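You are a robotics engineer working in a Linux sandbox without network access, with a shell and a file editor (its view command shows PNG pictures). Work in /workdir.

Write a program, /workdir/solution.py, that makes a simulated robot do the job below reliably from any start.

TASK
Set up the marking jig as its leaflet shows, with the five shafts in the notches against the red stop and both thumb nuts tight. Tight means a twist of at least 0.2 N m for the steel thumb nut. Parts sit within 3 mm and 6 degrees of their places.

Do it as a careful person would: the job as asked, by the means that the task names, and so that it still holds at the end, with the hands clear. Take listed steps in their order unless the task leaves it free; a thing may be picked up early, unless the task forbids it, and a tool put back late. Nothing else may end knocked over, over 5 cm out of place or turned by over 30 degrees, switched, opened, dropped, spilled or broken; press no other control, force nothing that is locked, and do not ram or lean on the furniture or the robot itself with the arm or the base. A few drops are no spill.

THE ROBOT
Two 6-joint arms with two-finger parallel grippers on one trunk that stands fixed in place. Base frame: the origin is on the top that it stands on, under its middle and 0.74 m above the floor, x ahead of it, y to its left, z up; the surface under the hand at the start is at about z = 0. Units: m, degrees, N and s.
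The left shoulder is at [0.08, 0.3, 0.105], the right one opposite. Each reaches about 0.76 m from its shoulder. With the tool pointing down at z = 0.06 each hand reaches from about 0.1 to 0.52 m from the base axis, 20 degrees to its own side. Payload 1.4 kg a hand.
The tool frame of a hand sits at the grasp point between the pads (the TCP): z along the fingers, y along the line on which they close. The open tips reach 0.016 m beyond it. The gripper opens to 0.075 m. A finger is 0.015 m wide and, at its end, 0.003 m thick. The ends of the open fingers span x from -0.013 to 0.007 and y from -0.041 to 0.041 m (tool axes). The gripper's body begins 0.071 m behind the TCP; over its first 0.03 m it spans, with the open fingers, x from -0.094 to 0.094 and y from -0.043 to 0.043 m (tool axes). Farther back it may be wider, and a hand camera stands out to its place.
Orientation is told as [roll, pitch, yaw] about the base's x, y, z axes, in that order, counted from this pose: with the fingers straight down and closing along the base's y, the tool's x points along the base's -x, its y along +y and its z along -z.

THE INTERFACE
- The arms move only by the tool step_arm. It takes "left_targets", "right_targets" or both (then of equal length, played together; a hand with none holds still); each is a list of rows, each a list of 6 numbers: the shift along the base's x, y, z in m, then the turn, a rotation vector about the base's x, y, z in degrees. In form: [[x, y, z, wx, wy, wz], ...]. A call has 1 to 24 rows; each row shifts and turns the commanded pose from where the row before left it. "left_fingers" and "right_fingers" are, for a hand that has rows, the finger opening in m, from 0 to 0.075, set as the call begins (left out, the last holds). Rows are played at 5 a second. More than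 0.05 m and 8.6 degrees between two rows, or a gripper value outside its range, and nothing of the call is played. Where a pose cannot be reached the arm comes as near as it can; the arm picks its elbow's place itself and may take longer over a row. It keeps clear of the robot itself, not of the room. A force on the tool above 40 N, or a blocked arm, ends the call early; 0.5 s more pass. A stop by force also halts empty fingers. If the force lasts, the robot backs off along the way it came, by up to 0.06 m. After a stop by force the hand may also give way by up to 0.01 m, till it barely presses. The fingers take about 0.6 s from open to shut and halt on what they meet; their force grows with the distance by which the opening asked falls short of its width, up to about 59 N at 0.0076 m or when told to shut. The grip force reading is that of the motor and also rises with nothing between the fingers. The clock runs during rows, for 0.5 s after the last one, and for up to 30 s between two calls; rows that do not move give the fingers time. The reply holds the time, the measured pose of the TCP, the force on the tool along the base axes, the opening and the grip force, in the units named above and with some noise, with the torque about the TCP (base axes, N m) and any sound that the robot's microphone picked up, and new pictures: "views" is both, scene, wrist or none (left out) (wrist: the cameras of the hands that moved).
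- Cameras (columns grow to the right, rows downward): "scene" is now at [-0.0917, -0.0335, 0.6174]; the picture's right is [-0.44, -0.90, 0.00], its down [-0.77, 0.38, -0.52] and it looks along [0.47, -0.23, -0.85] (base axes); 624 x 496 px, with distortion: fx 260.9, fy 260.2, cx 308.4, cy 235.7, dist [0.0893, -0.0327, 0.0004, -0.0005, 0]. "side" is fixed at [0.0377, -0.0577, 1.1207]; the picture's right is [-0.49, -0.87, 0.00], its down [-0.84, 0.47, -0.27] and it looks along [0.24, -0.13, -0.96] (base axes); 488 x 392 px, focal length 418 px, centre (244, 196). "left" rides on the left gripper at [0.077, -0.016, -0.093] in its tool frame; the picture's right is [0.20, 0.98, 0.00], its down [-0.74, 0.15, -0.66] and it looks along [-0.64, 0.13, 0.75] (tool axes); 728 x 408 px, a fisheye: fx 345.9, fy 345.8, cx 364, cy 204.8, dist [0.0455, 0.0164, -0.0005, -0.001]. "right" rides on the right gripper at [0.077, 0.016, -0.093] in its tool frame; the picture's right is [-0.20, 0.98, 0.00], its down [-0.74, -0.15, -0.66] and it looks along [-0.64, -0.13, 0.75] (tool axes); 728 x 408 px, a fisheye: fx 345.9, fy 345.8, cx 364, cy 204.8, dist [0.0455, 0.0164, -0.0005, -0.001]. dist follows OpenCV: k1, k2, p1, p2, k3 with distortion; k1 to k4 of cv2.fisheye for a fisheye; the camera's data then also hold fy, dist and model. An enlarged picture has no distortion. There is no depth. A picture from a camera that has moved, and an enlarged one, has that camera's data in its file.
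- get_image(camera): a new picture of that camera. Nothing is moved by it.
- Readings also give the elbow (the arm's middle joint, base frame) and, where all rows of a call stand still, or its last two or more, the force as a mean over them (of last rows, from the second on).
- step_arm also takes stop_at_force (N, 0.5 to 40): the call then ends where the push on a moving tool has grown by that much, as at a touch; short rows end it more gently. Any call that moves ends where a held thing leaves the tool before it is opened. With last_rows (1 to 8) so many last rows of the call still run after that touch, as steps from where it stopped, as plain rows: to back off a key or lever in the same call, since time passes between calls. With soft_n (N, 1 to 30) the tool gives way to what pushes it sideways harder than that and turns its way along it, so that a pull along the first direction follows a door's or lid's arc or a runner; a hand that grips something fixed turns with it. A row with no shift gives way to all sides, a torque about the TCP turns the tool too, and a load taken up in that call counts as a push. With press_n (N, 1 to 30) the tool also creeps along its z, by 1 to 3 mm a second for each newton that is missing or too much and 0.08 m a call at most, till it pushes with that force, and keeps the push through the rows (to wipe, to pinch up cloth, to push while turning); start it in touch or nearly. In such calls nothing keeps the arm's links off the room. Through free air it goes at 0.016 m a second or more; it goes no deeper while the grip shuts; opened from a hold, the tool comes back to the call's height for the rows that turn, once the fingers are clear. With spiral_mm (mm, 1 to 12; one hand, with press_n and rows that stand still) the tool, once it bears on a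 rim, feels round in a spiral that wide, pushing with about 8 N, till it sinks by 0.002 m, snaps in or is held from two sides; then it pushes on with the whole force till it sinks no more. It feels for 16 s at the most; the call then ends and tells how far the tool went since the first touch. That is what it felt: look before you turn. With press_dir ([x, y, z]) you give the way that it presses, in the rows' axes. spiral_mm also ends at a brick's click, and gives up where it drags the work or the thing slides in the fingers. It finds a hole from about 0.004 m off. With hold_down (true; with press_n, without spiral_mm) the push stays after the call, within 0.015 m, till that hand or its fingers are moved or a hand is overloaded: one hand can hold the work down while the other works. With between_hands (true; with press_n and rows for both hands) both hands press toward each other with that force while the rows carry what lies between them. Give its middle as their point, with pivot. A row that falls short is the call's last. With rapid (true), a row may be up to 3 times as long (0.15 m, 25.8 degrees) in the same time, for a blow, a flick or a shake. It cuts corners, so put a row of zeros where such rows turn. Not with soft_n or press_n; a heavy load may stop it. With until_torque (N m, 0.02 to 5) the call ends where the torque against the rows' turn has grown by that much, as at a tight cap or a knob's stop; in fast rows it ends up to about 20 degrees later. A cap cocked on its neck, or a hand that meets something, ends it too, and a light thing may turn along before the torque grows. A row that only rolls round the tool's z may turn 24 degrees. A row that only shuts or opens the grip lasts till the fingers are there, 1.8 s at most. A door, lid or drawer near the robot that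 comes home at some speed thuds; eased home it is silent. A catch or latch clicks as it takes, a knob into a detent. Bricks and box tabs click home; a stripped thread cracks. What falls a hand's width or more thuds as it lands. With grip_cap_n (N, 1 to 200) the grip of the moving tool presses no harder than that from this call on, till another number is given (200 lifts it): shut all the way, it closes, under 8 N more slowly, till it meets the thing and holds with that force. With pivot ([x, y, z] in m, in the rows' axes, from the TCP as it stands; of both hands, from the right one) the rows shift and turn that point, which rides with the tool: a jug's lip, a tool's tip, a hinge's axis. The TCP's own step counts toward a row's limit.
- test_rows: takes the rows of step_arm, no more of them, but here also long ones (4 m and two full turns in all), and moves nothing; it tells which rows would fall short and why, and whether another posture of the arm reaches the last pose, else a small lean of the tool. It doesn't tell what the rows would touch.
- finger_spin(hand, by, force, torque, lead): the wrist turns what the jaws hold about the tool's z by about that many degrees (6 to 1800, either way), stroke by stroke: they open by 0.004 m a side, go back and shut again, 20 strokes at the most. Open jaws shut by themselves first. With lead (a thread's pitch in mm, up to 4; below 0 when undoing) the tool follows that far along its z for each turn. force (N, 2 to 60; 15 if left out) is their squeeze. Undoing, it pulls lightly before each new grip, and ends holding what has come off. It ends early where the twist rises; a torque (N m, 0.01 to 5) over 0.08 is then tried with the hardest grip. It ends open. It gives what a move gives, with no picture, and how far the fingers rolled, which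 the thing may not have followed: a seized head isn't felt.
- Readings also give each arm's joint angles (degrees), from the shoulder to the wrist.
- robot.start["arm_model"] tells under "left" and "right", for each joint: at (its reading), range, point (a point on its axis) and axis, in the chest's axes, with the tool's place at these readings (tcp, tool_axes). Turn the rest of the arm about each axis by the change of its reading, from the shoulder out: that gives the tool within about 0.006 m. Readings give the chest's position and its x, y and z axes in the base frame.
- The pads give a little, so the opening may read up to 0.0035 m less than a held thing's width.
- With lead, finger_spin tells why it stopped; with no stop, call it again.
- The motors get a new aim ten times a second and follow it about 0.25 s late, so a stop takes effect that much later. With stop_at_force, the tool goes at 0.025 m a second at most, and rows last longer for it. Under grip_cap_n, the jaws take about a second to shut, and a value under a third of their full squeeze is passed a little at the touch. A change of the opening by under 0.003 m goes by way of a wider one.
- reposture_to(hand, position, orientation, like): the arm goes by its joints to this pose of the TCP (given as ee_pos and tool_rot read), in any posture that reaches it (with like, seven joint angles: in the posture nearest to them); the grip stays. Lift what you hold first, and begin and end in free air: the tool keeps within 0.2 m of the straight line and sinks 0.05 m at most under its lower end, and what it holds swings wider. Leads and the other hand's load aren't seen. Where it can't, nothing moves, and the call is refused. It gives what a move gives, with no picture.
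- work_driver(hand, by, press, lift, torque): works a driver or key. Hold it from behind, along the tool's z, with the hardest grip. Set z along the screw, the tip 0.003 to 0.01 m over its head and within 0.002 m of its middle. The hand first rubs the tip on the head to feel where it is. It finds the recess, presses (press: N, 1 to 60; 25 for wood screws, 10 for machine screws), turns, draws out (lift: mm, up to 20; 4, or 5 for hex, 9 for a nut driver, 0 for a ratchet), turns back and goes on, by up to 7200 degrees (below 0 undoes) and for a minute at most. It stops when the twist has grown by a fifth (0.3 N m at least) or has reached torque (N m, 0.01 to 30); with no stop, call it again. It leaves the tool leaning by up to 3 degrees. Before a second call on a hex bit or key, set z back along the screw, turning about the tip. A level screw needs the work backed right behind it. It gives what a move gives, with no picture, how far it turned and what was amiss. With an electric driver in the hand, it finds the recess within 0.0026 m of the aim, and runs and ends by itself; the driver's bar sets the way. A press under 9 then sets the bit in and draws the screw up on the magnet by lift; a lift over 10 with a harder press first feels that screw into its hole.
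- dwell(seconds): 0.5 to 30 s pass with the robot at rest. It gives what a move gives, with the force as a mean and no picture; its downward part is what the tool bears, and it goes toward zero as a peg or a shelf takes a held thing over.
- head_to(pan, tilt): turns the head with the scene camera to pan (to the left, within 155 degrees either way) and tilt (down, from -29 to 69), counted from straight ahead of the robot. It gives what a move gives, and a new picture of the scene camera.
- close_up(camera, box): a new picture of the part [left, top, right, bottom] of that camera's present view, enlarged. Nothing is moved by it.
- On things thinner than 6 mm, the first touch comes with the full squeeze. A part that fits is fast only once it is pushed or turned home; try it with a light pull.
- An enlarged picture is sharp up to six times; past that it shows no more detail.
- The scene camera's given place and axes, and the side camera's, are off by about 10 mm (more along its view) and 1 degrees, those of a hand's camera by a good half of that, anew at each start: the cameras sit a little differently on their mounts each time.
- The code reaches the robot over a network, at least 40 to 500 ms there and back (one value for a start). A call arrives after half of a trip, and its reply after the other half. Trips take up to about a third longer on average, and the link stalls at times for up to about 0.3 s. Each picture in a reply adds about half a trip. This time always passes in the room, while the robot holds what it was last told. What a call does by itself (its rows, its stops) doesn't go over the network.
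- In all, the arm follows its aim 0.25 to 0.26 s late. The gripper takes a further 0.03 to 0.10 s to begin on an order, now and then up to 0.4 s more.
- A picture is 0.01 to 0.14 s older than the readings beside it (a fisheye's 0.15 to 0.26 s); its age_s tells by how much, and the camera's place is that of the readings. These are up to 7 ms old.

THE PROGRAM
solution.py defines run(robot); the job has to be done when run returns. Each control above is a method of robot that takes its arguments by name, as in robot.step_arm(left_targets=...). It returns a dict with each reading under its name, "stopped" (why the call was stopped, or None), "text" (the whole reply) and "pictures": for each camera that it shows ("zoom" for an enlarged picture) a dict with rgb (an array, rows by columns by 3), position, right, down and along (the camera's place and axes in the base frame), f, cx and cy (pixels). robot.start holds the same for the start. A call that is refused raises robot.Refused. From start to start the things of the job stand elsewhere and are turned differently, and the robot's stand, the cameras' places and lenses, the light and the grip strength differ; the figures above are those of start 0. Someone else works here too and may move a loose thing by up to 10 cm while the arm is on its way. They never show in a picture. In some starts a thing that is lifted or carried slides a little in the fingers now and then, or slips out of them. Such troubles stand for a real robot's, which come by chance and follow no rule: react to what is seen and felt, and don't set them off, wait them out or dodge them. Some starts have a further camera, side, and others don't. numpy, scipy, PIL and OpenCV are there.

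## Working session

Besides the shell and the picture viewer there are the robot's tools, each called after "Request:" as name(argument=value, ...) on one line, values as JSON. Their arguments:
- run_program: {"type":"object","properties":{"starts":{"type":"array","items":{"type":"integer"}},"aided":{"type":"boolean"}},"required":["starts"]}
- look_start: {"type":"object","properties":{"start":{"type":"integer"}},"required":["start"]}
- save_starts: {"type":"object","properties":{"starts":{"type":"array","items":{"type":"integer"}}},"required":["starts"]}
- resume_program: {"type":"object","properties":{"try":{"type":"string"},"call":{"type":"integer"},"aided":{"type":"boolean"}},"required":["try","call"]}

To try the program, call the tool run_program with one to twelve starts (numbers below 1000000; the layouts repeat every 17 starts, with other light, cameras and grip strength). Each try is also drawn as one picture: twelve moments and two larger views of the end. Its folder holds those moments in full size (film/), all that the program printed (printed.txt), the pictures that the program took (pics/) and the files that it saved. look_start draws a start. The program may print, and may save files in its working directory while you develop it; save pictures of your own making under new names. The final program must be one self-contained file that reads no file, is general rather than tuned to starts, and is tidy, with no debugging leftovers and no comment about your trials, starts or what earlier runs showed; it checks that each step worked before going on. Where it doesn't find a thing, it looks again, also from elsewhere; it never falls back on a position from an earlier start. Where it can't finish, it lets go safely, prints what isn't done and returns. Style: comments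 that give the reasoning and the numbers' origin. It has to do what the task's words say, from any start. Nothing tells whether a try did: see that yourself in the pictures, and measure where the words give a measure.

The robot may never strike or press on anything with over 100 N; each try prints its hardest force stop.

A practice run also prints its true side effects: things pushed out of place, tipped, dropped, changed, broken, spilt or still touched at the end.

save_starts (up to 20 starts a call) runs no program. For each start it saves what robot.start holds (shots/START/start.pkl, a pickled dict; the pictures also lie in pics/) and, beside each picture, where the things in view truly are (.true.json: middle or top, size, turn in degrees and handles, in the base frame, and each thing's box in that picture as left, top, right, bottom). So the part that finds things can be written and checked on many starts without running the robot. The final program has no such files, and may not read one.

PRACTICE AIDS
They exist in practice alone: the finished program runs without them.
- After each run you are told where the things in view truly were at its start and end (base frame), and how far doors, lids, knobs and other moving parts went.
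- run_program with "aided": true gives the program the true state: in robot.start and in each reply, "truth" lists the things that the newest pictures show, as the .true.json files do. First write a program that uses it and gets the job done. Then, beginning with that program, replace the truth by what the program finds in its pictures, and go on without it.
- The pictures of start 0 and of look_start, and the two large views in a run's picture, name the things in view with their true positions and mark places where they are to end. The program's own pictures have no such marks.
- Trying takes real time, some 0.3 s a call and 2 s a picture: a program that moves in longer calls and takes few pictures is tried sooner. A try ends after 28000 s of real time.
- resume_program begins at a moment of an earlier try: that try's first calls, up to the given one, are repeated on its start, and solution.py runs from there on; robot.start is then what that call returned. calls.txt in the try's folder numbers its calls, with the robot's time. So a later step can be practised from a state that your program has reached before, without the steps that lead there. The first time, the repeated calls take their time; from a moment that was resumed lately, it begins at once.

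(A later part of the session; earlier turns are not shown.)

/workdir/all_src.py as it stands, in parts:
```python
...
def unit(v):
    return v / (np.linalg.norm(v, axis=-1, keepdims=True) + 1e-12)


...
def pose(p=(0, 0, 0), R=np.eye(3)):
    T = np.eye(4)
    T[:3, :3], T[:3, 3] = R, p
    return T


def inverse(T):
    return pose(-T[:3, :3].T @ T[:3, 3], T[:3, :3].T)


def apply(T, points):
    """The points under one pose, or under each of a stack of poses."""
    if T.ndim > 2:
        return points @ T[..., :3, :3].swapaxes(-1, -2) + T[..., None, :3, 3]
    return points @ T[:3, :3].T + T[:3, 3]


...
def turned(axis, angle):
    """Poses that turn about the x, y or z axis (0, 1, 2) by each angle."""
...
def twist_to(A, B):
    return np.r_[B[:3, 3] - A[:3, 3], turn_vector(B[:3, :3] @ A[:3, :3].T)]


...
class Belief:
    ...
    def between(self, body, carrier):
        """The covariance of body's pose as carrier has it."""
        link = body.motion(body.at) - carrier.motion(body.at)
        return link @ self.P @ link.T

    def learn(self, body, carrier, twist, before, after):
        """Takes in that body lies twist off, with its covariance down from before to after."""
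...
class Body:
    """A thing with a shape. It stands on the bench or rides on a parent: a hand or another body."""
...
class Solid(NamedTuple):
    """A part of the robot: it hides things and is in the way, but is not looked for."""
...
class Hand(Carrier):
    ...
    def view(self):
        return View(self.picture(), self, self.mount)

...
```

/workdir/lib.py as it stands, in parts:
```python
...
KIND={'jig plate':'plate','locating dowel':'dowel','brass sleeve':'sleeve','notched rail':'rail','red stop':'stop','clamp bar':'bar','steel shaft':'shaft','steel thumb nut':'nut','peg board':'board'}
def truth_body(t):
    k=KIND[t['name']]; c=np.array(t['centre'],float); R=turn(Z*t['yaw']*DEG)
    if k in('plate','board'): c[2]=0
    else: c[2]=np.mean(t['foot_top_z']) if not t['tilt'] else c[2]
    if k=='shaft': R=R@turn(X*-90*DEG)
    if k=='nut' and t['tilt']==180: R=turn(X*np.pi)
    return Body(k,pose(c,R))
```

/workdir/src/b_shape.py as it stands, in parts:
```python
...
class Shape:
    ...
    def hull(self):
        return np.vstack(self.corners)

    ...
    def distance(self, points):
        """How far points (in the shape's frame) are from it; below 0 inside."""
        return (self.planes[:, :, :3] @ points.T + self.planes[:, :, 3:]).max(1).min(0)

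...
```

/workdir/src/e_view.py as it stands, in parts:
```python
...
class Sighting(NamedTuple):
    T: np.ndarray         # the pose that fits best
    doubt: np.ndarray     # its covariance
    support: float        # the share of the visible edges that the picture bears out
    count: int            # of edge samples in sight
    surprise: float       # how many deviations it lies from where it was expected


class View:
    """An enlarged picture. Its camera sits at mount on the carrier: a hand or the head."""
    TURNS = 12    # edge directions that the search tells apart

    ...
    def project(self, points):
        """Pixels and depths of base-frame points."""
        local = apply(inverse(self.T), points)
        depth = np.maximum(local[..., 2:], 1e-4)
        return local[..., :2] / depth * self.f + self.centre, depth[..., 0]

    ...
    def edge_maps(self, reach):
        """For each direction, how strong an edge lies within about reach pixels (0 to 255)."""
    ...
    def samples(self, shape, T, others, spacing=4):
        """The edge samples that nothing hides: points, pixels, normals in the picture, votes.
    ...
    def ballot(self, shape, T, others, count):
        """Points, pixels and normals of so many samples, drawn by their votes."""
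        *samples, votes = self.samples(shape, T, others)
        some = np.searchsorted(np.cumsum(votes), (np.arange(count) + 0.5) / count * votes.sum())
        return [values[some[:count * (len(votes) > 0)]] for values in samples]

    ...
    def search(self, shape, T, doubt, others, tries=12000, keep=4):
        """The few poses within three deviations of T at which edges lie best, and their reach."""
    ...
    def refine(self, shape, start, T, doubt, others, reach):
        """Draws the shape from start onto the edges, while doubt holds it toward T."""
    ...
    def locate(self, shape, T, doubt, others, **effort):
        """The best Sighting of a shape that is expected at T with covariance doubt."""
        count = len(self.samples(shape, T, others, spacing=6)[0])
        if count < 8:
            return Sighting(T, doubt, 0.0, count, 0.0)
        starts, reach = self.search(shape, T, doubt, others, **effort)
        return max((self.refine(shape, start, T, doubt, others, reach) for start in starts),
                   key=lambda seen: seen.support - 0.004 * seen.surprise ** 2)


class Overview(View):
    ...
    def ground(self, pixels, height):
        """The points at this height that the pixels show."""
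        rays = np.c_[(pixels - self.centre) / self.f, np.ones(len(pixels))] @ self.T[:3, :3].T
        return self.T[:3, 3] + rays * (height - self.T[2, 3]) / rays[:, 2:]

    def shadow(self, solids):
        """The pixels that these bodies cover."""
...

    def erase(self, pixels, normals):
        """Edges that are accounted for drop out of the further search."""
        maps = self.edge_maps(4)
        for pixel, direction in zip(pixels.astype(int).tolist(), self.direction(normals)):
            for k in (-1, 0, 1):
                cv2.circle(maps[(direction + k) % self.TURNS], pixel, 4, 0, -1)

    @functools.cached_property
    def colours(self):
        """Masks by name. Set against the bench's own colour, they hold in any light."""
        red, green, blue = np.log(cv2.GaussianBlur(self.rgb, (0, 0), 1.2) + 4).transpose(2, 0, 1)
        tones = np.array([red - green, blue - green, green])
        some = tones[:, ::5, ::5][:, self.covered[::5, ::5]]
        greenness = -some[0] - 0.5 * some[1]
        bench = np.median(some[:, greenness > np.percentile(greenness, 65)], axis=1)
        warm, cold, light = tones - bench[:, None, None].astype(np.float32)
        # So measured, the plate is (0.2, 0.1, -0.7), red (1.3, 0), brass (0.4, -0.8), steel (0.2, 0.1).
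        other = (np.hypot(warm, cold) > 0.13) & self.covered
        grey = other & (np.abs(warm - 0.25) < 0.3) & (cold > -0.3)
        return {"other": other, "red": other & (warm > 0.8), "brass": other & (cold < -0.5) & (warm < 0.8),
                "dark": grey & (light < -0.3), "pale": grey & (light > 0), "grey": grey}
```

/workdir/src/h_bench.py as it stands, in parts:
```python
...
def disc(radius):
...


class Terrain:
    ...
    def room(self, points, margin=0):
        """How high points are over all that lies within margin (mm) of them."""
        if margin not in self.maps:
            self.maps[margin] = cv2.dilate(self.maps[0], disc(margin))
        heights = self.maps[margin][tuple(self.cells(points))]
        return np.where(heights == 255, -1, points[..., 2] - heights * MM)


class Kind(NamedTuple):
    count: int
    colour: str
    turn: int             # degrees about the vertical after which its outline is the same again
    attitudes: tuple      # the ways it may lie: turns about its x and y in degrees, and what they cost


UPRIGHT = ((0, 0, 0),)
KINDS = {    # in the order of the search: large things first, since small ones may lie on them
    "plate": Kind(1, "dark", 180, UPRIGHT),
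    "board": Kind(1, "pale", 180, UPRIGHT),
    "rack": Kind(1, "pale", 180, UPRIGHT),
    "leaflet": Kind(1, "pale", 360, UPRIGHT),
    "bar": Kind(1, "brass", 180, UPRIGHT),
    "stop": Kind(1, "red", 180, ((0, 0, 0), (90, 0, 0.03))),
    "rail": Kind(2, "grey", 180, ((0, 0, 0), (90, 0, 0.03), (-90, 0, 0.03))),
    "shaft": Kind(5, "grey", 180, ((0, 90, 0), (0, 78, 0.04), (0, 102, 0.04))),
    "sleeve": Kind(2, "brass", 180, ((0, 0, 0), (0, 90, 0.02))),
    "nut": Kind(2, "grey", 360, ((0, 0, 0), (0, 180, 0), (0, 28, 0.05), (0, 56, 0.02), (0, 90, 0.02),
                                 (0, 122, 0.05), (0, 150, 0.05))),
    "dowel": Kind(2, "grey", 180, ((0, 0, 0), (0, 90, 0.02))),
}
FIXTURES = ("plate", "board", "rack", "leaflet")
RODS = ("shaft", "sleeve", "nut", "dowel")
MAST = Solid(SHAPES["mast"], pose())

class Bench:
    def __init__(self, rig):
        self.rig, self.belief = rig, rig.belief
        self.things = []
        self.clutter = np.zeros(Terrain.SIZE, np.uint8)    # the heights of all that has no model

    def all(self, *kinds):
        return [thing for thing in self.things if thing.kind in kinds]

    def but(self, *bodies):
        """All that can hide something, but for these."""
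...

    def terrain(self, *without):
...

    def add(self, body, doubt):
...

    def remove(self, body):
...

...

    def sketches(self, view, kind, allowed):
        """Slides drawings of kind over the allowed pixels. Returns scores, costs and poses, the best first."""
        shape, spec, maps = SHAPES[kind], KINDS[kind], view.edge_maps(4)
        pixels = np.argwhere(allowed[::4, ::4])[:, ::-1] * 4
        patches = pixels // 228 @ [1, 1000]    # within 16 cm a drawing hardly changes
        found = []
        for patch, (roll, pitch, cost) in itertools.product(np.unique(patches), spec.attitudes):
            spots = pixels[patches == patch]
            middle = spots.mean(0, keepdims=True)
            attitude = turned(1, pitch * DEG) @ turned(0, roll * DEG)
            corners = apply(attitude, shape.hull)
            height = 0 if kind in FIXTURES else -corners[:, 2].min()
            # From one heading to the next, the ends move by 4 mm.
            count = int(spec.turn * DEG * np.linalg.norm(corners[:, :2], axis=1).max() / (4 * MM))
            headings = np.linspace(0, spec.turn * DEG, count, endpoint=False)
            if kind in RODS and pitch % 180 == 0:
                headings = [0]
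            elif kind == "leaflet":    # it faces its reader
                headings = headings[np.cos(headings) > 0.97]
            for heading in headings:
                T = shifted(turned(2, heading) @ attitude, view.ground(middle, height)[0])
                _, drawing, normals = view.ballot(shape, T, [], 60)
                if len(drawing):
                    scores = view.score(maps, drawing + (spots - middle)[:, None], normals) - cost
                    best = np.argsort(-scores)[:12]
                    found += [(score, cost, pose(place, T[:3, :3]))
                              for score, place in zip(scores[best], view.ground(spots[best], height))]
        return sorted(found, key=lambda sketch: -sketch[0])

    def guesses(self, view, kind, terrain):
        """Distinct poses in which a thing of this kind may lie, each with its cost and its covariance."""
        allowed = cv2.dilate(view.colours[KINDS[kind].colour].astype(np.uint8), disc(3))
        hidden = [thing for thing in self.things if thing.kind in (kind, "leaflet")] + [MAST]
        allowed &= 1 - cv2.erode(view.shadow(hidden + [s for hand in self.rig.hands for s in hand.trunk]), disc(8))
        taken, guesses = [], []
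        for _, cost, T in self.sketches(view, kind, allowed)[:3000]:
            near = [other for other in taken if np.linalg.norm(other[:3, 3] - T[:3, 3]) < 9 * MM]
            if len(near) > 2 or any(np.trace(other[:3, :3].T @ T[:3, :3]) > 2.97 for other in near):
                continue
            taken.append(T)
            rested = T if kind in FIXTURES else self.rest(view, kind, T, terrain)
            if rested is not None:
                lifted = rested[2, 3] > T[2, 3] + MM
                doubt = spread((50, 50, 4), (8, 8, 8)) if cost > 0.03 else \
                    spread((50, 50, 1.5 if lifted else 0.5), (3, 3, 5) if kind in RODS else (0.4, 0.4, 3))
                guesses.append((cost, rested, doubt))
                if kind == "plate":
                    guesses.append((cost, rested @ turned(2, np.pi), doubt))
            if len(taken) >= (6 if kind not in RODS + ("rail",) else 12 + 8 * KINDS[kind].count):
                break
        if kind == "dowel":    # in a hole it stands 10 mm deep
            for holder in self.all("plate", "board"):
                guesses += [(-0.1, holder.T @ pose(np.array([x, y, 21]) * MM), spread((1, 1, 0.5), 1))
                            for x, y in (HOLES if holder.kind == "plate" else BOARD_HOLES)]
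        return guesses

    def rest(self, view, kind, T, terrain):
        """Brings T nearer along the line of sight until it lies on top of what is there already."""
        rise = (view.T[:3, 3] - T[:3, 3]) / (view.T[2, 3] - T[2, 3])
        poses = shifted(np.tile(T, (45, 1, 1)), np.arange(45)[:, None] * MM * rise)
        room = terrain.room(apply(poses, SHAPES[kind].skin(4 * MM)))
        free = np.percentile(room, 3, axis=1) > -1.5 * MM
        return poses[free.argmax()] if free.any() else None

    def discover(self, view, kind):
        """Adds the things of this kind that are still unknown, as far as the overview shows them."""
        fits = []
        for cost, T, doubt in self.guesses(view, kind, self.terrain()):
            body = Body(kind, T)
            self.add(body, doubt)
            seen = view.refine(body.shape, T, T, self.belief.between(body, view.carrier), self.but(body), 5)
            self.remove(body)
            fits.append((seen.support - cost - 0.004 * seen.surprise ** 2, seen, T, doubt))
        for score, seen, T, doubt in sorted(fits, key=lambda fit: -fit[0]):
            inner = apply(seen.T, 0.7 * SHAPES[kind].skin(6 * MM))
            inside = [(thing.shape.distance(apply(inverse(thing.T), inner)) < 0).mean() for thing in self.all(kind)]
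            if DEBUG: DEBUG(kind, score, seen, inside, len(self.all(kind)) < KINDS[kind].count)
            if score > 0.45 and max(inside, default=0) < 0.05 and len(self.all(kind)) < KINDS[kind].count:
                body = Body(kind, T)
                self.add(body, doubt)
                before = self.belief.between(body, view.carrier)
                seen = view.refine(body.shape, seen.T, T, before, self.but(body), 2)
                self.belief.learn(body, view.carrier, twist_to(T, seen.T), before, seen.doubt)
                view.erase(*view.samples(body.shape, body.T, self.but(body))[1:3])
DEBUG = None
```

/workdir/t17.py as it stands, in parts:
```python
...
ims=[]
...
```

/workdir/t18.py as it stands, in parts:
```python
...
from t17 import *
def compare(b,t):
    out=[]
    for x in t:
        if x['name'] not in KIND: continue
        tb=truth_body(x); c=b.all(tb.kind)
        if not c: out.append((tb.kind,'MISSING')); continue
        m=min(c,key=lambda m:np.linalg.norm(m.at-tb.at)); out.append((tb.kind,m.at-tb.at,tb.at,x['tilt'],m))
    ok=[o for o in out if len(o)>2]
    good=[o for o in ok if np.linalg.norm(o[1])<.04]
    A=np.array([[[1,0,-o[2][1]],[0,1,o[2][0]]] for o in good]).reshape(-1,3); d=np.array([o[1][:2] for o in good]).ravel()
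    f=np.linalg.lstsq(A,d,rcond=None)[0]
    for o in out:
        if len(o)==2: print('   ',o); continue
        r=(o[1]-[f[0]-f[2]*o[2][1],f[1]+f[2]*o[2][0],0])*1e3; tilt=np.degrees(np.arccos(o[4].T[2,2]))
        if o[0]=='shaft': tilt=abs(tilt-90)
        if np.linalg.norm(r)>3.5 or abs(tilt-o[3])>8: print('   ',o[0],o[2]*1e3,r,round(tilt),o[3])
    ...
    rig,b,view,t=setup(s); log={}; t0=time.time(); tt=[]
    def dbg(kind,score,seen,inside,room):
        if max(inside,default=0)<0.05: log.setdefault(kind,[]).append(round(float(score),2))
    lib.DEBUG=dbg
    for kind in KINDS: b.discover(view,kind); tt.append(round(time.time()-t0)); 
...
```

```bash
cd /workdir && python3 - <<'E'
p='src/h_bench.py'; s=open(p).read()
a=s.index("    def sketches("); b=s.index("    def guesses(")
s=s[:a]+'''    def sketches(self, view, kind):
        """Slides drawings of kind over the pixels of its colour. Returns scores, costs and poses."""
        shape, spec, maps = SHAPES[kind], KINDS[kind], view.edge_maps(4)
        taken = self.all(kind, "leaflet") + [MAST] + [solid for hand in self.rig.hands for solid in hand.trunk]
        coloured = cv2.dilate(view.colours[spec.colour].astype(np.uint8), disc(4))
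        coloured &= 1 - cv2.erode(view.shadow(taken), disc(8))
        if kind != "leaflet":
            coloured &= 1 - view.colours["vast"]
        # Things lie on the rack and the board, and would break up their colour.
        filled = coloured | view.colours["other"] if kind in FIXTURES else coloured
        pixels = np.argwhere(coloured[::4, ::4])[:, ::-1] * 4
        patches = pixels // 228 @ [1, 1000]    # within 16 cm a drawing hardly changes
        found = []
        for patch, (cost, attitude) in itertools.product(np.unique(patches), attitudes(kind)):
            spots = pixels[patches == patch]
            middle = spots.mean(0, keepdims=True)
            T = pose(view.ground(middle, attitude[2, 3])[0], attitude[:3, :3])
            for point in view.project(apply(T, shape.core))[0] - middle:
                u, v = (spots + point).clip(0, view.size - 1).astype(int).T
                spots = spots[(filled[v, u] > 0) | ~view.covered[v, u]]
            if len(spots):
                _, drawing, normals = view.ballot(shape, T, [], 60)
                scores = view.score(maps, drawing + (spots - middle)[:, None], normals) - cost
                best = np.argsort(-scores)[:12]
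                found += zip(scores[best], itertools.repeat(cost), view.ground(spots[best], T[2, 3]),
                             itertools.repeat(T[:3, :3]))
        return [(cost, pose(*where)) for _, cost, *where in sorted(found, key=lambda sketch: -sketch[0])[:3000]]

'''+s[b:]
a=s.index("        allowed = cv2.dilate(view.colours[KINDS"); b=s.index("        taken, guesses = [], []")
s=s[:a]+s[b:]
s=s.replace("for _, cost, T in self.sketches(view, kind, allowed)[:3000]:","for cost, T in self.sketches(view, kind):")
s=s.replace('''class Bench:
''','''@functools.cache
def attitudes(kind):
    """The costs and poses in which kind may lie on the bench. From one to the next, its ends move by 4 mm."""
    found, turn_range = [], KINDS[kind].turn * DEG
    for roll, pitch, cost in KINDS[kind].attitudes:
        attitude = turned(1, pitch * DEG) @ turned(0, roll * DEG)
        corners = apply(attitude, SHAPES[kind].hull)
        attitude[2, 3] = 0 if kind in FIXTURES else -corners[:, 2].min()
        count = int(turn_range * np.linalg.norm(corners[:, :2], axis=1).max() / (4 * MM))
        headings = np.linspace(0, turn_range, count, endpoint=False)
        if kind in RODS and pitch % 180 == 0:
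            headings = [0]
        elif kind == "leaflet":    # it faces its reader
            headings = headings[np.cos(headings) > 0.97]
        found += [(cost, turned(2, heading) @ attitude) for heading in headings]
    return found


class Bench:
''')
s=s.replace('"rail": Kind(2, "grey"','"rail": Kind(2, "steel"').replace('"shaft": Kind(5, "grey"','"shaft": Kind(5, "steel"').replace('"nut": Kind(2, "grey"','"nut": Kind(2, "steel"').replace('"dowel": Kind(2, "grey"','"dowel": Kind(2, "steel"')
a=s.index("    def discover(")
s=s[:a]+'''    def discover(self, view, kind):
        """Adds the things of this kind that are still unknown, as far as the overview shows them."""
        fits, strange = [], view.colours["other"] & ~self.explained(view, 3)
        for cost, T, doubt in self.guesses(view, kind, self.terrain()):
            body = Body(kind, T)
            self.add(body, doubt)
            others = self.but(body)
            seen = view.refine(body.shape, T, T, self.belief.between(body, view.carrier), others, 8 if kind in FIXTURES else 5)
            self.remove(body)
            if seen.support > 0.3:
                # A look-alike within some other thing borrows known edges, or has more of that thing around it.
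                fresh = view.score(view.edge_maps(4), *view.ballot(body.shape, seen.T, others, 60)[1:])
                covers = view.shadow([Solid(body.shape, seen.T)])
                x, y, w, h = cv2.boundingRect(covers)
                window = np.s_[max(y - 9, 0):y + h + 9, max(x - 9, 0):x + w + 9]
                around = cv2.dilate(covers[window], disc(8)) > cv2.dilate(covers[window], disc(4))
                score = (seen.support + fresh) / 2 - 0.5 * strange[window][around].mean() - cost
                fits.append((score - 0.004 * seen.surprise ** 2, seen, T, doubt))
                if DEBUG: DEBUG.append((kind, fits[-1][0], seen, fresh, strange[window][around].mean(), cost))
        for score, seen, T, doubt in sorted(fits, key=lambda fit: -fit[0]):
            core = apply(seen.T, SHAPES[kind].core)
            twin = any(thing.shape.distance(apply(inverse(thing.T), core)).min() < 0 for thing in self.all(kind))
            if DEBUG and not twin: DEBUG[0](kind, score)
            if score > 0.42 and not twin and len(self.all(kind)) < KINDS[kind].count:
                body = Body(kind, T)
                self.add(body, doubt)
                before = self.belief.between(body, view.carrier)
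                seen = view.refine(body.shape, seen.T, T, before, self.but(body), 2)
                self.belief.learn(body, view.carrier, twist_to(T, seen.T), before, seen.doubt)
                view.erase(*view.samples(body.shape, body.T, self.but(body))[1:3])

    def explained(self, view, rim):
        """The pixels within rim of a known thing, or within 20 mm of the robot, which is known less well."""
        robot = view.shadow([MAST] + [solid for hand in self.rig.hands for solid in hand.trunk + hand.solids])
        return (cv2.dilate(view.shadow(self.things), disc(rim)) | cv2.dilate(robot, np.ones((57, 57)))) > 0
DEBUG = None
'''
open(p,'w').write(s)
p='src/e_view.py'; s=open(p).read()
s=s.replace('''        return {"other": other, "red": other & (warm > 0.8), "brass": other & (cold < -0.5) & (warm < 0.8),
                "dark": grey & (light < -0.3), "pale": grey & (light > 0), "grey": grey}''','''        # What is over 17 cm across is a wall or a leaflet.
        vast = cv2.morphologyEx((other | ~self.covered).astype(np.uint8), cv2.MORPH_OPEN, np.ones((243, 243)))
        return {"other": other, "red": other & (warm > 0.8), "brass": other & (cold < -0.5) & (warm < 0.8),
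                "dark": grey & (light < -0.3), "steel": grey & (light > -0.3), "pale": grey & (light > 0),
                "vast": cv2.erode(vast, np.ones((29, 29)))}''')
open(p,'w').write(s)
p='src/b_shape.py'; s=open(p).read()
s=s.replace('''    @functools.cache
    def skin(self, step):''','''    @functools.cached_property
    def core(self):
        """A few points well inside it, its middle among them."""
        low, high = self.hull.min(0), self.hull.max(0)
        grid = low + (high - low) * np.array(list(itertools.product((0.15, 0.3, 0.5, 0.7, 0.85), repeat=3)))
        grid = grid[self.distance(grid) < 0]
        chosen = [np.linalg.norm(grid - grid.mean(0), axis=1).argmin()]
        for _ in range(8):
            chosen.append(np.linalg.norm(grid[:, None] - grid[chosen], axis=2).min(1).argmax())
        return grid[chosen]

    @functools.cache
    def skin(self, step):''')
open(p,'w').write(s)
p='t18.py'; s=open(p).read()
s=s.replace('''    def dbg(kind,score,seen,inside,room):
        if max(inside,default=0)<0.05: log''','''    def dbg(kind,score):
        log''').replace("lib.DEBUG=dbg","lib.DEBUG=[dbg]").replace("    compare(b,t)\n","""    compare(b,t)
    import os
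    for k in os.environ.get('K','').split():
        for d in sorted([d for d in lib.DEBUG[1:] if d[0]==k],key=lambda d:-d[1])[:16]: print(k,d[2].T[:3,3]*1e3,d[2].T[:3,2],np.array([d[1],d[2].support,d[3],d[4],d[5],d[2].surprise]),d[2].count)
""")
open(p,'w').write(s)
E
K=shaft OMP_NUM_THREADS=1 python3 t18.py 0 3
```

```text
0 [3, 5, 7, 8, 8, 9, 12, 15, 16, 21, 22] plate[.84][.45] board[.85][] rack[.72][] leaflet[.79][.69] bar[.81][] stop[.85][] rail[.81 .62][.45] shaft[.89 .88 .81 .8 .8][.68] sleeve[.95 .95][.23] nut[.86 .79][.47] dowel[.97 .92][.49]
    rail [ 325. -510.   11.] [-149.09   44.55   -0.04] 0 0
shaft [ 155.14 -133.84    5.93] [-0.84  0.53 -0.04] [0.89 0.89 0.9  0.   0.   0.82] 104
shaft [372.97 145.99   5.94] [-0.91  0.42 -0.03] [0.88 0.86 0.9  0.   0.   0.74] 108
shaft [291.43  21.41  16.92] [-1.    0.07 -0.04] [0.81 0.87 0.76 0.   0.   0.74] 84
shaft [286.77 -42.81  16.95] [-1.    0.07 -0.04] [0.8  0.85 0.76 0.   0.   0.77] 92
shaft [139.45   8.57   6.3 ] [0.29 0.95 0.06] [0.8  0.73 0.87 0.   0.   1.21] 95
shaft [136.78   8.99  14.57] [0.23 0.95 0.2 ] [0.78 0.76 0.88 0.   0.04 0.54] 97
shaft [ 157.14 -135.24   13.34] [-0.83  0.52  0.21] [0.74 0.84 0.78 0.04 0.04 0.72] 98
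shaft [372.82 141.66  13.48] [-0.94  0.31  0.17] [0.73 0.84 0.75 0.05 0.04 0.73] 95
shaft [293.83 -43.09  21.45] [-0.97  0.08  0.25] [0.7  0.78 0.71 0.   0.04 0.36] 78
shaft [363.66 145.23  14.34] [-0.87  0.47 -0.15] [0.68 0.7  0.74 0.   0.04 0.78] 108
shaft [135.21   8.6   17.42] [ 0.32  0.95 -0.04] [0.68 0.59 0.86 0.   0.04 1.29] 99
shaft [ 148.27 -129.88   15.6 ] [-0.82  0.53 -0.22] [0.67 0.7  0.73 0.   0.04 0.21] 107
shaft [361.87 146.4   13.72] [-0.93  0.33  0.14] [0.67 0.72 0.76 0.05 0.04 0.79] 94
shaft [292.92  15.4   17.87] [ 1.    0.06 -0.03] [0.65 0.57 0.73 0.   0.   0.69] 94
shaft [287.53 -46.26  17.94] [ 1.    0.   -0.01] [0.64 0.55 0.72 0.   0.   0.24] 92
shaft [ 147.36 -129.42   13.89] [-0.84  0.52  0.17] [0.63 0.65 0.73 0.05 0.04 0.64] 97
3 [3, 4, 5, 7, 7, 7, 10, 12, 12, 14, 15] plate[.8][] board[.83][.48] rack[.65][] leaflet[.93][] bar[.83][] stop[.86][] rail[.81 .8][.34] shaft[.82 .79 .74 .74 .73][.67] sleeve[.91 .85][.21] nut[.82 .81][.5] dowel[.98 .91][.53]
    shaft [280.  337.   20.5] [-48.71 -30.29  -4.21] 18 0
    shaft [280.  273.   20.5] [ 1.62  1.07 -3.37] 2 0
shaft [192.75  60.06   6.11] [-0.61  0.79 -0.07] [0.82 0.82 0.84 0.   0.   1.46] 105
shaft [189.55  59.3   13.21] [-0.63  0.78 -0.03] [0.8  0.83 0.87 0.   0.04 1.55] 104
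shaft [188.33  59.05  15.85] [-0.64  0.77 -0.  ] [0.79 0.82 0.86 0.   0.04 1.63] 105
shaft [282.1  261.15  17.12] [-1.    0.05 -0.04] [0.74 0.81 0.68 0.   0.   0.83] 90
shaft [281.42 260.7   18.16] [ 1.   -0.05  0.04] [0.74 0.8  0.69 0.   0.   0.86] 90
shaft [348.3  331.56   6.01] [-0.13  0.99  0.04] [0.74 0.74 0.8  0.06 0.   0.82] 95
shaft [233.61 293.69  16.31] [ 0.95 -0.03  0.31] [0.73 0.76 0.79 0.   0.04 0.79] 103
shaft [192.7   55.55  13.14] [-0.7   0.67  0.27] [0.73 0.82 0.78 0.04 0.04 0.94] 96
shaft [239.64 294.12  16.87] [ 0.99  0.11 -0.01] [0.69 0.77 0.67 0.05 0.   0.64] 91
shaft [227.91 292.83  16.89] [1.   0.09 0.04] [0.68 0.69 0.67 0.   0.   0.75] 96
shaft [283.25 325.02  18.05] [ 1.   -0.04  0.03] [0.67 0.78 0.69 0.13 0.   0.84] 94
shaft [283.25 325.03  18.06] [-1.    0.05 -0.04] [0.64 0.73 0.69 0.13 0.   0.82] 95
shaft [246.05 294.49  17.57] [ 0.96  0.19 -0.21] [0.63 0.75 0.65 0.06 0.04 0.35] 85
shaft [219.15 289.79  21.84] [ 0.97  0.17 -0.16] [0.62 0.65 0.67 0.   0.04 0.52] 93
shaft [341.   332.89  15.08] [ 0.07  0.98 -0.21] [0.61 0.69 0.74 0.13 0.04 0.36] 86
shaft [341.62 323.79  15.42] [-0.27  0.93  0.23] [0.57 0.56 0.72 0.06 0.04 0.29] 100
```

```bash
cd /workdir && python3 - <<'E'
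p='src/h_bench.py'; s=open(p).read()
s=s.replace('''            for point in view.project(apply(T, shape.core))[0] - middle:
                u, v = (spots + point).clip(0, view.size - 1).astype(int).T
                spots = spots[(filled[v, u] > 0) | ~view.covered[v, u]]
''','''            core = view.project(apply(T, shape.core))[0] - middle
            u, v = (spots + core[:, None]).clip(0, view.size - 1).astype(int).T
            spots = spots[filled[v, u].mean(1) > (0.8 if kind in FIXTURES else 0.5)]
''')
s=s.replace('''        # Things lie on the rack and the board, and would break up their colour.
        filled = coloured | view.colours["other"] if kind in FIXTURES else coloured
''','''        # Other things lie on a fixture, and the sides of steel mirror the bench.
        filled = coloured | ~view.covered | view.colours["other"] & (kind in FIXTURES)
''')
s=s.replace('''        room = terrain.room(apply(poses, SHAPES[kind].skin(4 * MM)))
        free = np.percentile(room, 3, axis=1) > -1.5 * MM
''','''        free = terrain.room(apply(poses, SHAPES[kind].skin(4 * MM)), -2).min(1) > -0.5 * MM
''')
s=s.replace('''        """How high points are over all that lies within margin (mm) of them."""
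        if margin not in self.maps:
            self.maps[margin] = cv2.dilate(self.maps[0], disc(margin))
''','''        """How high points are over all that lies within margin (mm) of them; a margin below 0 forgives."""
        if margin not in self.maps:
            self.maps[margin] = (cv2.dilate if margin > 0 else cv2.erode)(self.maps[0], disc(abs(margin)))
''')
s=s.replace("1.5 if lifted else 0.5","2.5 if lifted else 0.5")
s=s.replace('''            core = apply(seen.T, SHAPES[kind].core)
            twin = any(thing.shape.distance(apply(inverse(thing.T), core)).min() < 0 for thing in self.all(kind))
''','''            twin = view.shadow(self.all(kind))[view.shadow([Solid(SHAPES[kind], seen.T)]) > 0].mean() > 0.35
''')
open(p,'w').write(s)
E
(OMP_NUM_THREADS=1 python3 t18.py 0 1 2 3 4 5 6 7 > o1.txt & OMP_NUM_THREADS=1 python3 t18.py 8 9 10 11 12 13 14 15 16 > o2.txt; wait); cat o1.txt o2.txt
```

```text
0 [4, 6, 10, 12, 13, 13, 21, 25, 26, 32, 33] plate[.84][.46] board[.85][.44] rack[.72][] leaflet[.79][.69] bar[.81][] stop[.85][] rail[.82 .81][.5] shaft[.89 .88 .81 .8 .79][.54] sleeve[.95 .95][.46] nut[.88 .85][.53] dowel[.97 .92][.5]
1 [5, 6, 9, 12, 12, 13, 20, 24, 25, 30, 31] plate[.74][] board[.83][.34] rack[.64][] leaflet[.93][] bar[.86][] stop[.86][] rail[.87 .82][.46] shaft[.78 .75 .7 .68 .51][.51] sleeve[.94 .91][.3] nut[.88 .78][.46] dowel[.94 .89][.52]
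    shaft [303. 361.  20.] [  4.23 -10.2    4.55] 13 0
    shaft [294. 446.   6.] [-0.7   1.91  9.61] 14 0
2 [5, 7, 11, 13, 14, 14, 23, 28, 29, 37, 39] plate[.41][.22] board[.87][.43] rack[.63][] leaflet[.96][.64] bar[.77][] stop[.83][] rail[.87 .86][.41] shaft[.86 .8 .79 .77 .77][.56] sleeve[.93 .91][.42] nut[.87 .86][.51] dowel[.88 .84][.47]
    ('plate', 'MISSING')
    dowel [392. 163.  21.] [-1.31 -3.66 -0.11] 1 0
    sleeve [456.  -85.   15.5] [-0.56 -4.02 -0.06] 1 0
    rail [ 177. -208.   11.] [ 0.21 -5.79  0.17] 0 0
    sleeve [509.  218.   15.5] [-1.94 -3.58 -0.03] 0 0
    rail [ 201. -474.   11.] [ 1.32 -6.16  0.  ] 0 0
    stop [ 435. -396.   14.] [ 0.31 -4.12 -0.29] 1 0
    bar [ 441. -140.    6.] [-0.71 -4.01 -0.08] 0 0
    shaft [89. 67.  6.] [-0.3  -6.15 -0.03] 0 0
    shaft [182. 238.   6.] [-2.24 -4.34 -0.  ] 3 0
    shaft [293. 100.  20.] [-0.31 -4.05 -0.91] 2 0
    shaft [290.  68.  20.] [ 2.96 27.92 -0.91] 2 0
    shaft [287.  36.  20.] [ 3.95 27.97 -1.93] 2 0
    nut [381.   39.   23.5] [ 0.16 -4.16 -1.48] 2 0
3 [5, 8, 11, 16, 17, 17, 26, 33, 34, 41, 42] plate[.38][] board[.85][.5] rack[.65][] leaflet[.92][] bar[.82][] stop[.87][] rail[.81 .8][.33] shaft[.82 .75 .74 .73 .66][.47] sleeve[.91 .85][.47] nut[.83 .81][.52] dowel[.98 .91][.51]
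    ('plate', 'MISSING')
    nut [389.  252.   23.5] [ 2.06  1.17 -2.69] 1 0
4 [4, 6, 9, 12, 12, 13, 20, 25, 26, 31, 32] plate[.81][.41] board[.78][.64] rack[.66][] leaflet[.95][] bar[.83][] stop[.84][] rail[.88 .85][.44] shaft[.93 .85 .8 .73 .7][.69] sleeve[.94 .83][] nut[.84 .74][.53] dowel[.99 .92][.59]
    shaft [290. 365.  20.] [ -1.14 -29.37  -0.03] 1 0
    shaft [178. 179.   6.] [-4.02 -0.51 10.09] 2 0
    nut [469.  290.   23.5] [ 2.53  3.5  -2.82] 2 0
5 [5, 7, 10, 12, 13, 13, 22, 27, 28, 35, 36] plate[.52][.36] board[.55][] rack[.38][] leaflet[.8][] bar[.62][.24] stop[.8][] rail[.77 .74][.29] shaft[.96 .87 .76 .57 .53][.52] sleeve[.88 .87][.5] nut[.75 .51][.5] dowel[.88 .68][.56]
    plate [ 325. -240.    0.] [ 60.79 -11.82   0.36] 1 0
    dowel [397.  65.  21.] [7.95 4.54 0.27] 1 0
    sleeve [ 436.  -177.    15.5] [36.34 24.52 -0.06] 2 0
    rail [ 146. -447.   11.] [138.49 -75.59   0.28] 1 0
    dowel [453.  65.  21.] [-48.05  24.2    0.27] 1 0
    sleeve [346.   71.   15.5] [-43.35 -11.79  -0.07] 1 0
    rail [ 344. -478.   11.] [138.6   -8.76   0.1 ] 0 0
    stop [ 407. -496.   14.] [147.    18.96  -0.23] 0 0
    bar [ 486. -304.    6.] [76.44 43.79 -0.44] 2 0
    shaft [291. 172.   6.] [-76.   -33.3   -0.04] 3 0
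    shaft [115. -26.   6.] [ -0.32 -88.59   0.01] 0 0
    shaft [266.  23.  20.] [-15.84 -36.59 -14.03] 0 0
    shaft [269.  -8.  20.] [ -7.95  -4.54 -14.03] 0 0
    shaft [272. -40.  20.] [  0.28  28.52 -14.03] 0 0
    nut [422.  -59.   23.5] [-2.43 16.71 -0.32] 3 0
    nut [512. -56.  15.] [-93.48  45.31   8.18] 3 122
6 [6, 8, 12, 14, 14, 15, 23, 29, 30, 35, 37] plate[.37][.23] board[.8][.41] rack[.63][] leaflet[.64][.64] bar[.85][] stop[.87][] rail[.92 .82][.43] shaft[.84 .8 .76 .68 .57][.52] sleeve[.91 .81][.42] nut[.84 .8][.53] dowel[.89 .89][.51]
    ('plate', 'MISSING')
    sleeve [456.   92.   29.5] [ 12.83   2.28 -14.02] 2 0
    shaft [284. 258.   9.] [-3.01 -1.2   3.36] 2 24
    shaft [279. 172.  20.] [ -1.7  -31.7   -0.96] 2 0
    shaft [143.  37.   6.] [-3.82 -2.93 10.86] 1 0
7 [4, 6, 10, 12, 12, 12, 23, 29, 29, 37, 38] plate[.82][.29] board[.85][.4] rack[.72][] leaflet[.9][.68] bar[.77][] stop[.8][] rail[.8 .79][.31] shaft[.91 .88 .78 .76 .61][.57] sleeve[.94 .94][.45] nut[.86 .84][.55] dowel[.94 .86][.51]
    shaft [ 82. -75.   6.] [-2.16  1.76 12.83] 1 0
    shaft [280.   5.  20.] [-0.61 -4.29  2.84] 0 0
8 [4, 6, 10, 12, 12, 13, 20, 25, 26, 32, 34] plate[.79][] board[.89][.43] rack[.5][] leaflet[.8][.62] bar[.78][] stop[.84][] rail[.85 .8][.29] shaft[.8 .79 .77 .76 .75][.54] sleeve[.95 .94][.38] nut[.84 .78][.58] dowel[.92 .88][.62]
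9 [3, 5, 7, 9, 10, 10, 17, 21, 22, 27, 29] plate[.45][] board[.66][] rack[.62][] leaflet[.56][] bar[.67][] stop[.76][] rail[.77 .74][.31] shaft[.89 .86 .82 .7 .6][.53] sleeve[.92 .9][.55] nut[.79 .78][.54] dowel[.99 .9][.54]
    rail [ 117. -136.   11.] [ 3.54 -1.24 -0.79] 1 0
    stop [ 495. -257.   14.] [-4.9   5.89 -0.11] 0 0
10 [4, 6, 10, 12, 13, 13, 23, 28, 29, 35, 36] plate[.38][] board[.85][.45] rack[.66][] leaflet[.64][] bar[.82][.31] stop[.88][] rail[.82 .81][.14] shaft[.89 .83 .78 .77 .75][.69] sleeve[.96 .95][.47] nut[.87 .83][.5] dowel[.96 .93][.64]
    ('plate', 'MISSING')
11 [5, 8, 12, 15, 15, 16, 26, 32, 32, 39, 41] plate[.49][] board[.61][.38] rack[.55][.36] leaflet[.63][.61] bar[.67][] stop[.83][] rail[.82 .78][.29] shaft[.78 .77 .77 .74 .69][.57] sleeve[.94 .89][.44] nut[.84 .79][.5] dowel[.89 .83][.68]
    plate [ 325. -140.    0.] [-3.55 -0.31  2.16] 3 0
    sleeve [516.  226.   15.5] [-3.43 -1.3  -0.06] 0 0
    shaft [125. -16.   6.] [-1.76 -0.82 11.05] 4 0
    nut [460.   31.   23.5] [ 0.8  -0.2  -3.69] 3 0
12 [3, 5, 8, 11, 12, 13, 21, 26, 26, 33, 35] plate[.81][] board[.86][.34] rack[.65][] leaflet[.53][] bar[.85][] stop[.87][] rail[.88 .88][.3] shaft[.9 .85 .77 .75 .74][.5] sleeve[.94 .93][] nut[.88 .85][.51] dowel[.98 .95][.62]
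    shaft [204. 460.   6.] [-0.59 -0.7  -0.03] 1 97
13 [7, 9, 14, 17, 17, 17, 28, 34, 35, 42, 43] plate[.36][] board[.91][.21] rack[.68][] leaflet[.86][.39] bar[.82][] stop[.82][] rail[.87 .83][.3] shaft[.9 .89 .8 .79 .74][.57] sleeve[.94 .91][.46] nut[.87 .84][.62] dowel[.91 .9][.44]
    ('plate', 'MISSING')
    shaft [132. 122.   6.] [ 0.11 -0.29 -0.01] 3 44
    shaft [102. -37.   6.] [-4.26  1.26 12.25] 5 0
14 [5, 7, 11, 13, 13, 14, 23, 28, 29, 35, 36] plate[.42][.22] board[.84][.21] rack[.64][] leaflet[.64][.59] bar[.76][] stop[.84][] rail[.81 .79][.3] shaft[.78 .78 .74 .73 .68][.57] sleeve[.94 .94][.47] nut[.88 .64][.53] dowel[.89 .85][.53]
    ('plate', 'MISSING')
    shaft [146. 177.   6.] [-3.19 -6.36 11.17] 11 0
    shaft [ 87. -99.   6.] [-1.02 -0.45  9.42] 12 0
    nut [398.  23.  12.] [-0.13 -0.46  1.89] 142 65
    nut [453.  -44.   21.5] [ 2.62 -0.17 -2.39] 2 0
15 [3, 5, 9, 10, 11, 11, 20, 26, 26, 33, 34] plate[.81][] board[.86][.26] rack[.6][] leaflet[.96][.63] bar[.8][] stop[.88][] rail[.8 .79][.51] shaft[.95 .8 .8 .77 .77][.74] sleeve[.96 .94][.42] nut[.86 .84][.48] dowel[.84 .8][.67]
    shaft [280.  41.  20.] [ 1.09 29.77 -1.49] 2 0
16 [3, 5, 8, 10, 11, 11, 17, 21, 22, 27, 28] plate[.47][] board[.79][.54] rack[.54][] leaflet[.58][] bar[.8][] stop[.73][] rail[.85 .77][.33] shaft[.85 .79 .75 .74 .7][.59] sleeve[.92 .57][] nut[.91 .77][.53] dowel[.96 .91][.69]
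    plate [325.  60.   0.] [-2.92  5.33  1.68] 2 0
    dowel [422. 382.  21.] [ 0.8   6.16 -0.58] 1 0
    sleeve [314.  438.   15.5] [ 0.96  5.71 -0.07] 1 0
    rail [ 167. -115.   11.] [-0.6   5.99 -0.25] 1 0
    dowel [478. 384.  21.] [ 0.66  5.96 -0.51] 0 0
    sleeve [301. 219.   9.] [0.11 5.92 0.01] 87 90
    rail [ 253. -262.   11.] [-1.07  8.17 -0.52] 1 0
    stop [ 430. -191.   14.] [-3.4   8.37 -0.22] 1 0
    bar [475.  23.   6.] [-2.1   5.77 -0.49] 1 0
    shaft [289. 388.  20.] [  1.65 -26.68  -0.27] 2 0
    shaft [290. 356.  20.] [  2.   -26.42  -1.03] 2 0
    shaft [291. 324.  20.] [  2.09 -26.63  -0.86] 2 0
    shaft [292. 292.  20.] [ 0.77  5.36 -0.86] 2 0
    shaft [125. 193.   6.] [-0.19  4.42 -0.  ] 3 0
    nut [421.  289.   23.5] [ 2.36  6.85 -3.15] 2 0
    nut [439.  114.    9.5] [-1.12  5.72 -0.05] 2 0/workdir/all_src.py:557: RuntimeWarning: Mean of empty slice.
  return maps[self.direction(normals), v, u].mean(-1) / 255
numpy/_core/_methods.py:136: RuntimeWarning: invalid value encountered in divide
  ret = um.true_divide(
```

```bash
cd /workdir && python3 - <<'E'
p='src/h_bench.py'; s=open(p).read()
a=s.index("    def discover("); b=s.index("    def explained(")
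s=s[:a]+'''    def fit(self, view, kind, T, doubt):
        """The Sighting of a thing that an overview's drawing has put at T."""
        body = Body(kind, T)
        self.add(body, doubt)
        doubt, others = self.belief.between(body, view.carrier), self.but(body)
        self.remove(body)
        starts = [T]
        if kind in FIXTURES:    # it lies within 4 mm of that line of sight, but the camera's height is unsure
            sight = np.r_[unit(T[:3, 3] - view.T[:3, 3]), 0, 0, 0]
            across = (np.diag([1, 1, 1, 0, 0, 0]) - np.outer(sight, sight)) / (4 * MM) ** 2
            starts = view.search(body.shape, T, np.linalg.inv(np.linalg.inv(doubt) + across), others)[0]
        return max((view.refine(body.shape, start, T, doubt, others, 5) for start in starts),
                   key=lambda seen: seen.merit)

    def discover(self, view, kind):
        """Adds the things of this kind that are still unknown, as far as the overview shows them."""
        shape, terrain, fits = SHAPES[kind], self.terrain(), []
        strange = view.colours["other"] & ~self.explained(view, 3)
        for cost, T, doubt in self.guesses(view, kind, terrain):
            seen = self.fit(view, kind, T, doubt)
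            if seen.support < 0.3:
                continue
            # A look-alike within some other thing borrows known edges, or has more of that thing around it.
            fresh = view.score(view.edge_maps(4), *view.ballot(shape, seen.T, self.but(), 60)[1:])
            covers = view.shadow([Solid(shape, seen.T)])
            x, y, w, h = cv2.boundingRect(covers)
            window = np.s_[max(y - 9, 0):y + h + 9, max(x - 9, 0):x + w + 9]
            around = cv2.dilate(covers[window], disc(8)) > cv2.dilate(covers[window], disc(4))
            cost += 0.5 * strange[window][around].mean()
            if kind not in FIXTURES and not terrain.bears(shape, seen.T):
                cost += 0.15
            fits.append(((seen.merit + fresh) / 2 - cost, seen, T, doubt, covers > 0))
            if DEBUG: DEBUG.append((kind, fits[-1][0], seen, fresh, strange[window][around].mean(), cost))
        for score, seen, T, doubt, covers in sorted(fits, key=lambda fit: -fit[0]):
            twin = view.shadow(self.all(kind))[covers].mean() > 0.35
            if DEBUG and not twin: DEBUG[0](kind, score)
            if score > 0.45 and not twin and len(self.all(kind)) < KINDS[kind].count:
                body = Body(kind, T)
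                self.add(body, doubt)
                before = self.belief.between(body, view.carrier)
                seen = view.refine(shape, seen.T, T, before, self.but(body), 2)
                self.belief.learn(body, view.carrier, twist_to(T, seen.T), before, seen.doubt)
                view.erase(*view.samples(shape, body.T, self.but(body))[1:3])

'''+s[b:]
s=s.replace('''        return np.where(heights == 255, -1, points[..., 2] - heights * MM)
''','''        return np.where(heights == 255, -1, points[..., 2] - heights * MM)

    def bears(self, shape, T):
        """Whether a thing can rest at T: what it touches has to lie all around under its middle."""
        points = apply(T, shape.skin(4 * MM))
        touching = (points[self.room(points, 2) < 2.5 * MM, :2] - T[:2, 3]) / MM
        if not len(touching):
            return False
        return cv2.pointPolygonTest(cv2.convexHull(touching.astype(np.float32)), (0, 0), True) > -4
''')
s=s.replace("if len(taken) >= (6 if kind not in RODS + (\"rail\",) else 12 + 8 * KINDS[kind].count):","if len(taken) >= (4 if kind in FIXTURES else 4 + 12 * KINDS[kind].count):")
s=s.replace('''                _, drawing, normals = view.ballot(shape, T, [], 60)
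                scores''','''                _, drawing, normals = view.ballot(shape, T, [], 60)
                if not len(drawing):
                    continue
                scores''')
open(p,'w').write(s)
p='src/e_view.py'; s=open(p).read()
s=s.replace('''    surprise: float       # how many deviations it lies from where it was expected
''','''    surprise: float       # how many deviations it lies from where it was expected

    @property
    def merit(self):
        return self.support - 0.004 * self.surprise ** 2
''').replace("key=lambda seen: seen.support - 0.004 * seen.surprise ** 2)","key=lambda seen: seen.merit)")
open(p,'w').write(s)
p='t18.py'; s=open(p).read()
s=s.replace("    out=[]\n    for x in t:","""    out=[]; off=np.median([b.all(k)[0].at-truth_body(x).at for x in t for k in ('bar','stop','plate') if KIND.get(x['name'])==k and b.all(k)],0)*[1,1,0]
    for x in t:""").replace("np.linalg.norm(m.at-tb.at))","np.linalg.norm(m.at-tb.at-off))").replace("np.linalg.norm(o[1])<.04","np.linalg.norm(o[1]-off)<.02")
open(p,'w').write(s)
E
(OMP_NUM_THREADS=1 python3 t18.py 0 1 2 3 4 5 6 7 > o1.txt & OMP_NUM_THREADS=1 python3 t18.py 8 9 10 11 12 13 14 15 16 > o2.txt; wait); cat o1.txt o2.txt | sed 's/\[[0-9, ]*, \([0-9]*\)\] plate/\1s plate/'
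```

```text
0 44s plate[.84][.42] board[.85][] rack[.73][] leaflet[.63][.62] bar[.82][.07] stop[.86][] rail[.82 .82][.49] shaft[.9 .88 .8 .79 .62][.54] sleeve[.95 .95][.44] nut[.88 .85][.52] dowel[.97 .92][.59]
    shaft [286.  32.  20.] [-1.9  -6.06  3.13] 1 0
1 42s plate[.74][] board[.83][] rack[.64][] leaflet[.62][] bar[.85][] stop[.88][] rail[.87 .82][.36] shaft[.78 .75 .69 .68 .68][.57] sleeve[.93 .92][.33] nut[.87 .8][.5] dowel[.94 .88][.63]
    shaft [303. 361.  20.] [-11.13 -62.11  -0.68] 3 0
2 50s plate[.83][.23] board[.87][.37] rack[.64][] leaflet[.97][.63] bar[.78][] stop[.84][] rail[.87 .85][.43] shaft[.86 .81 .79 .77 .77][.57] sleeve[.93 .91][.43] nut[.87 .87][.52] dowel[.88 .84][.49]
    shaft [287.  36.  20.] [ 2.11  0.28 -3.3 ] 2 0
3 40s plate[.81][] board[.84][.5] rack[.65][] leaflet[.62][] bar[.85][] stop[.86][] rail[.82 .8][.3] shaft[.83 .75 .74 .74 .67][.65] sleeve[.92 .86][.44] nut[.88 .82][.48] dowel[.98 .92][.57]
    shaft [280.  337.   20.5] [-48.89 -31.37  -4.3 ] 18 0
    nut [389.  252.   23.5] [ 1.88  1.25 -2.68] 1 0
4 36s plate[.81][.41] board[.79][.65] rack[.66][] leaflet[.96][] bar[.84][] stop[.85][] rail[.88 .85][.42] shaft[.93 .79 .77 .71 .7][.63] sleeve[.94 .84][] nut[.83 .74][.52] dowel[.99 .92][.6]
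    shaft [290. 365.  20.] [ -1.62 -31.6    0.  ] 1 0
    nut [469.  290.   23.5] [ 1.94  1.7  -2.9 ] 2 0
5 48s plate[.81][.36] board[.88][.4] rack[.64][] leaflet[.69][] bar[.76][] stop[.86][] rail[.81 .76][.27] shaft[.95 .87 .78 .78 .77][.68] sleeve[.93 .93][.46] nut[.79 .55][.42] dowel[.93 .87][.62]
    shaft [115. -26.   6.] [154.2   11.95  13.6 ] 2 0
    nut [512. -56.  15.] [ 5.48  0.93 -3.45] 57 122
6 47s plate[.85][.19] board[.81][.34] rack[.64][.39] leaflet[.65][.55] bar[.85][] stop[.86][] rail[.91 .83][.38] shaft[.79 .76 .74 .7 .64][.56] sleeve[.9 .81][.46] nut[.84 .82][.53] dowel[.89 .88][.55]
    sleeve [456.   92.   29.5] [ 13.62   2.31 -14.02] 2 0
    shaft [284. 258.   9.] [-2.08 -1.28  3.23] 1 24
7 48s plate[.83][.39] board[.85][.23] rack[.72][] leaflet[.67][.64] bar[.78][] stop[.8][] rail[.8 .78][.32] shaft[.91 .88 .78 .75 .64][.6] sleeve[.95 .94][.43] nut[.86 .85][.55] dowel[.94 .87][.58]
    shaft [280.   5.  20.] [  1.58 -64.17  -2.43] 2 0
8 43s plate[.8][] board[.89][.44] rack[.52][] leaflet[.96][.6] bar[.78][] stop[.83][] rail[.85 .8][.29] shaft[.8 .79 .78 .76 .74][.53] sleeve[.95 .94][.35] nut[.84 .79][.57] dowel[.92 .88][.53]
9 38s plate[.81][] board[.87][.54] rack[.72][] leaflet[.64][] bar[.83][] stop[.87][] rail[.86 .83][.35] shaft[.89 .87 .82 .75 .69][.64] sleeve[.94 .91][.33] nut[.83 .77][.49] dowel[.98 .9][.52]Traceback (most recent call last):
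  File "/workdir/t18.py", line 26, in <module>
    for kind in KINDS: b.discover(view,kind); tt.append(round(time.time()-t0));
                       ~~~~~~~~~~^^^^^^^^^^^
  File "/workdir/all_src.py", line 1194, in discover
    seen = self.fit(view, kind, T, doubt)
  File "/workdir/all_src.py", line 1185, in fit
    starts = view.search(body.shape, T, np.linalg.inv(np.linalg.inv(doubt) + across), others)[0]
             ~~~~~~~~~~~^^^^^^^^^^^^^^^^^^^^^^^^^^^^^^^^^^^^^^^^^^^^^^^^^^^^^^^^^^^^^^^^^^^^^
  File "/workdir/all_src.py", line 592, in search
    if sizes.max() < 0.8:
       ~~~~~~~~~^^
    return umr_maximum(a, axis, None, out, keepdims, initial, where)
ValueError: zero-size array to reduction operation maximum which has no identity
```

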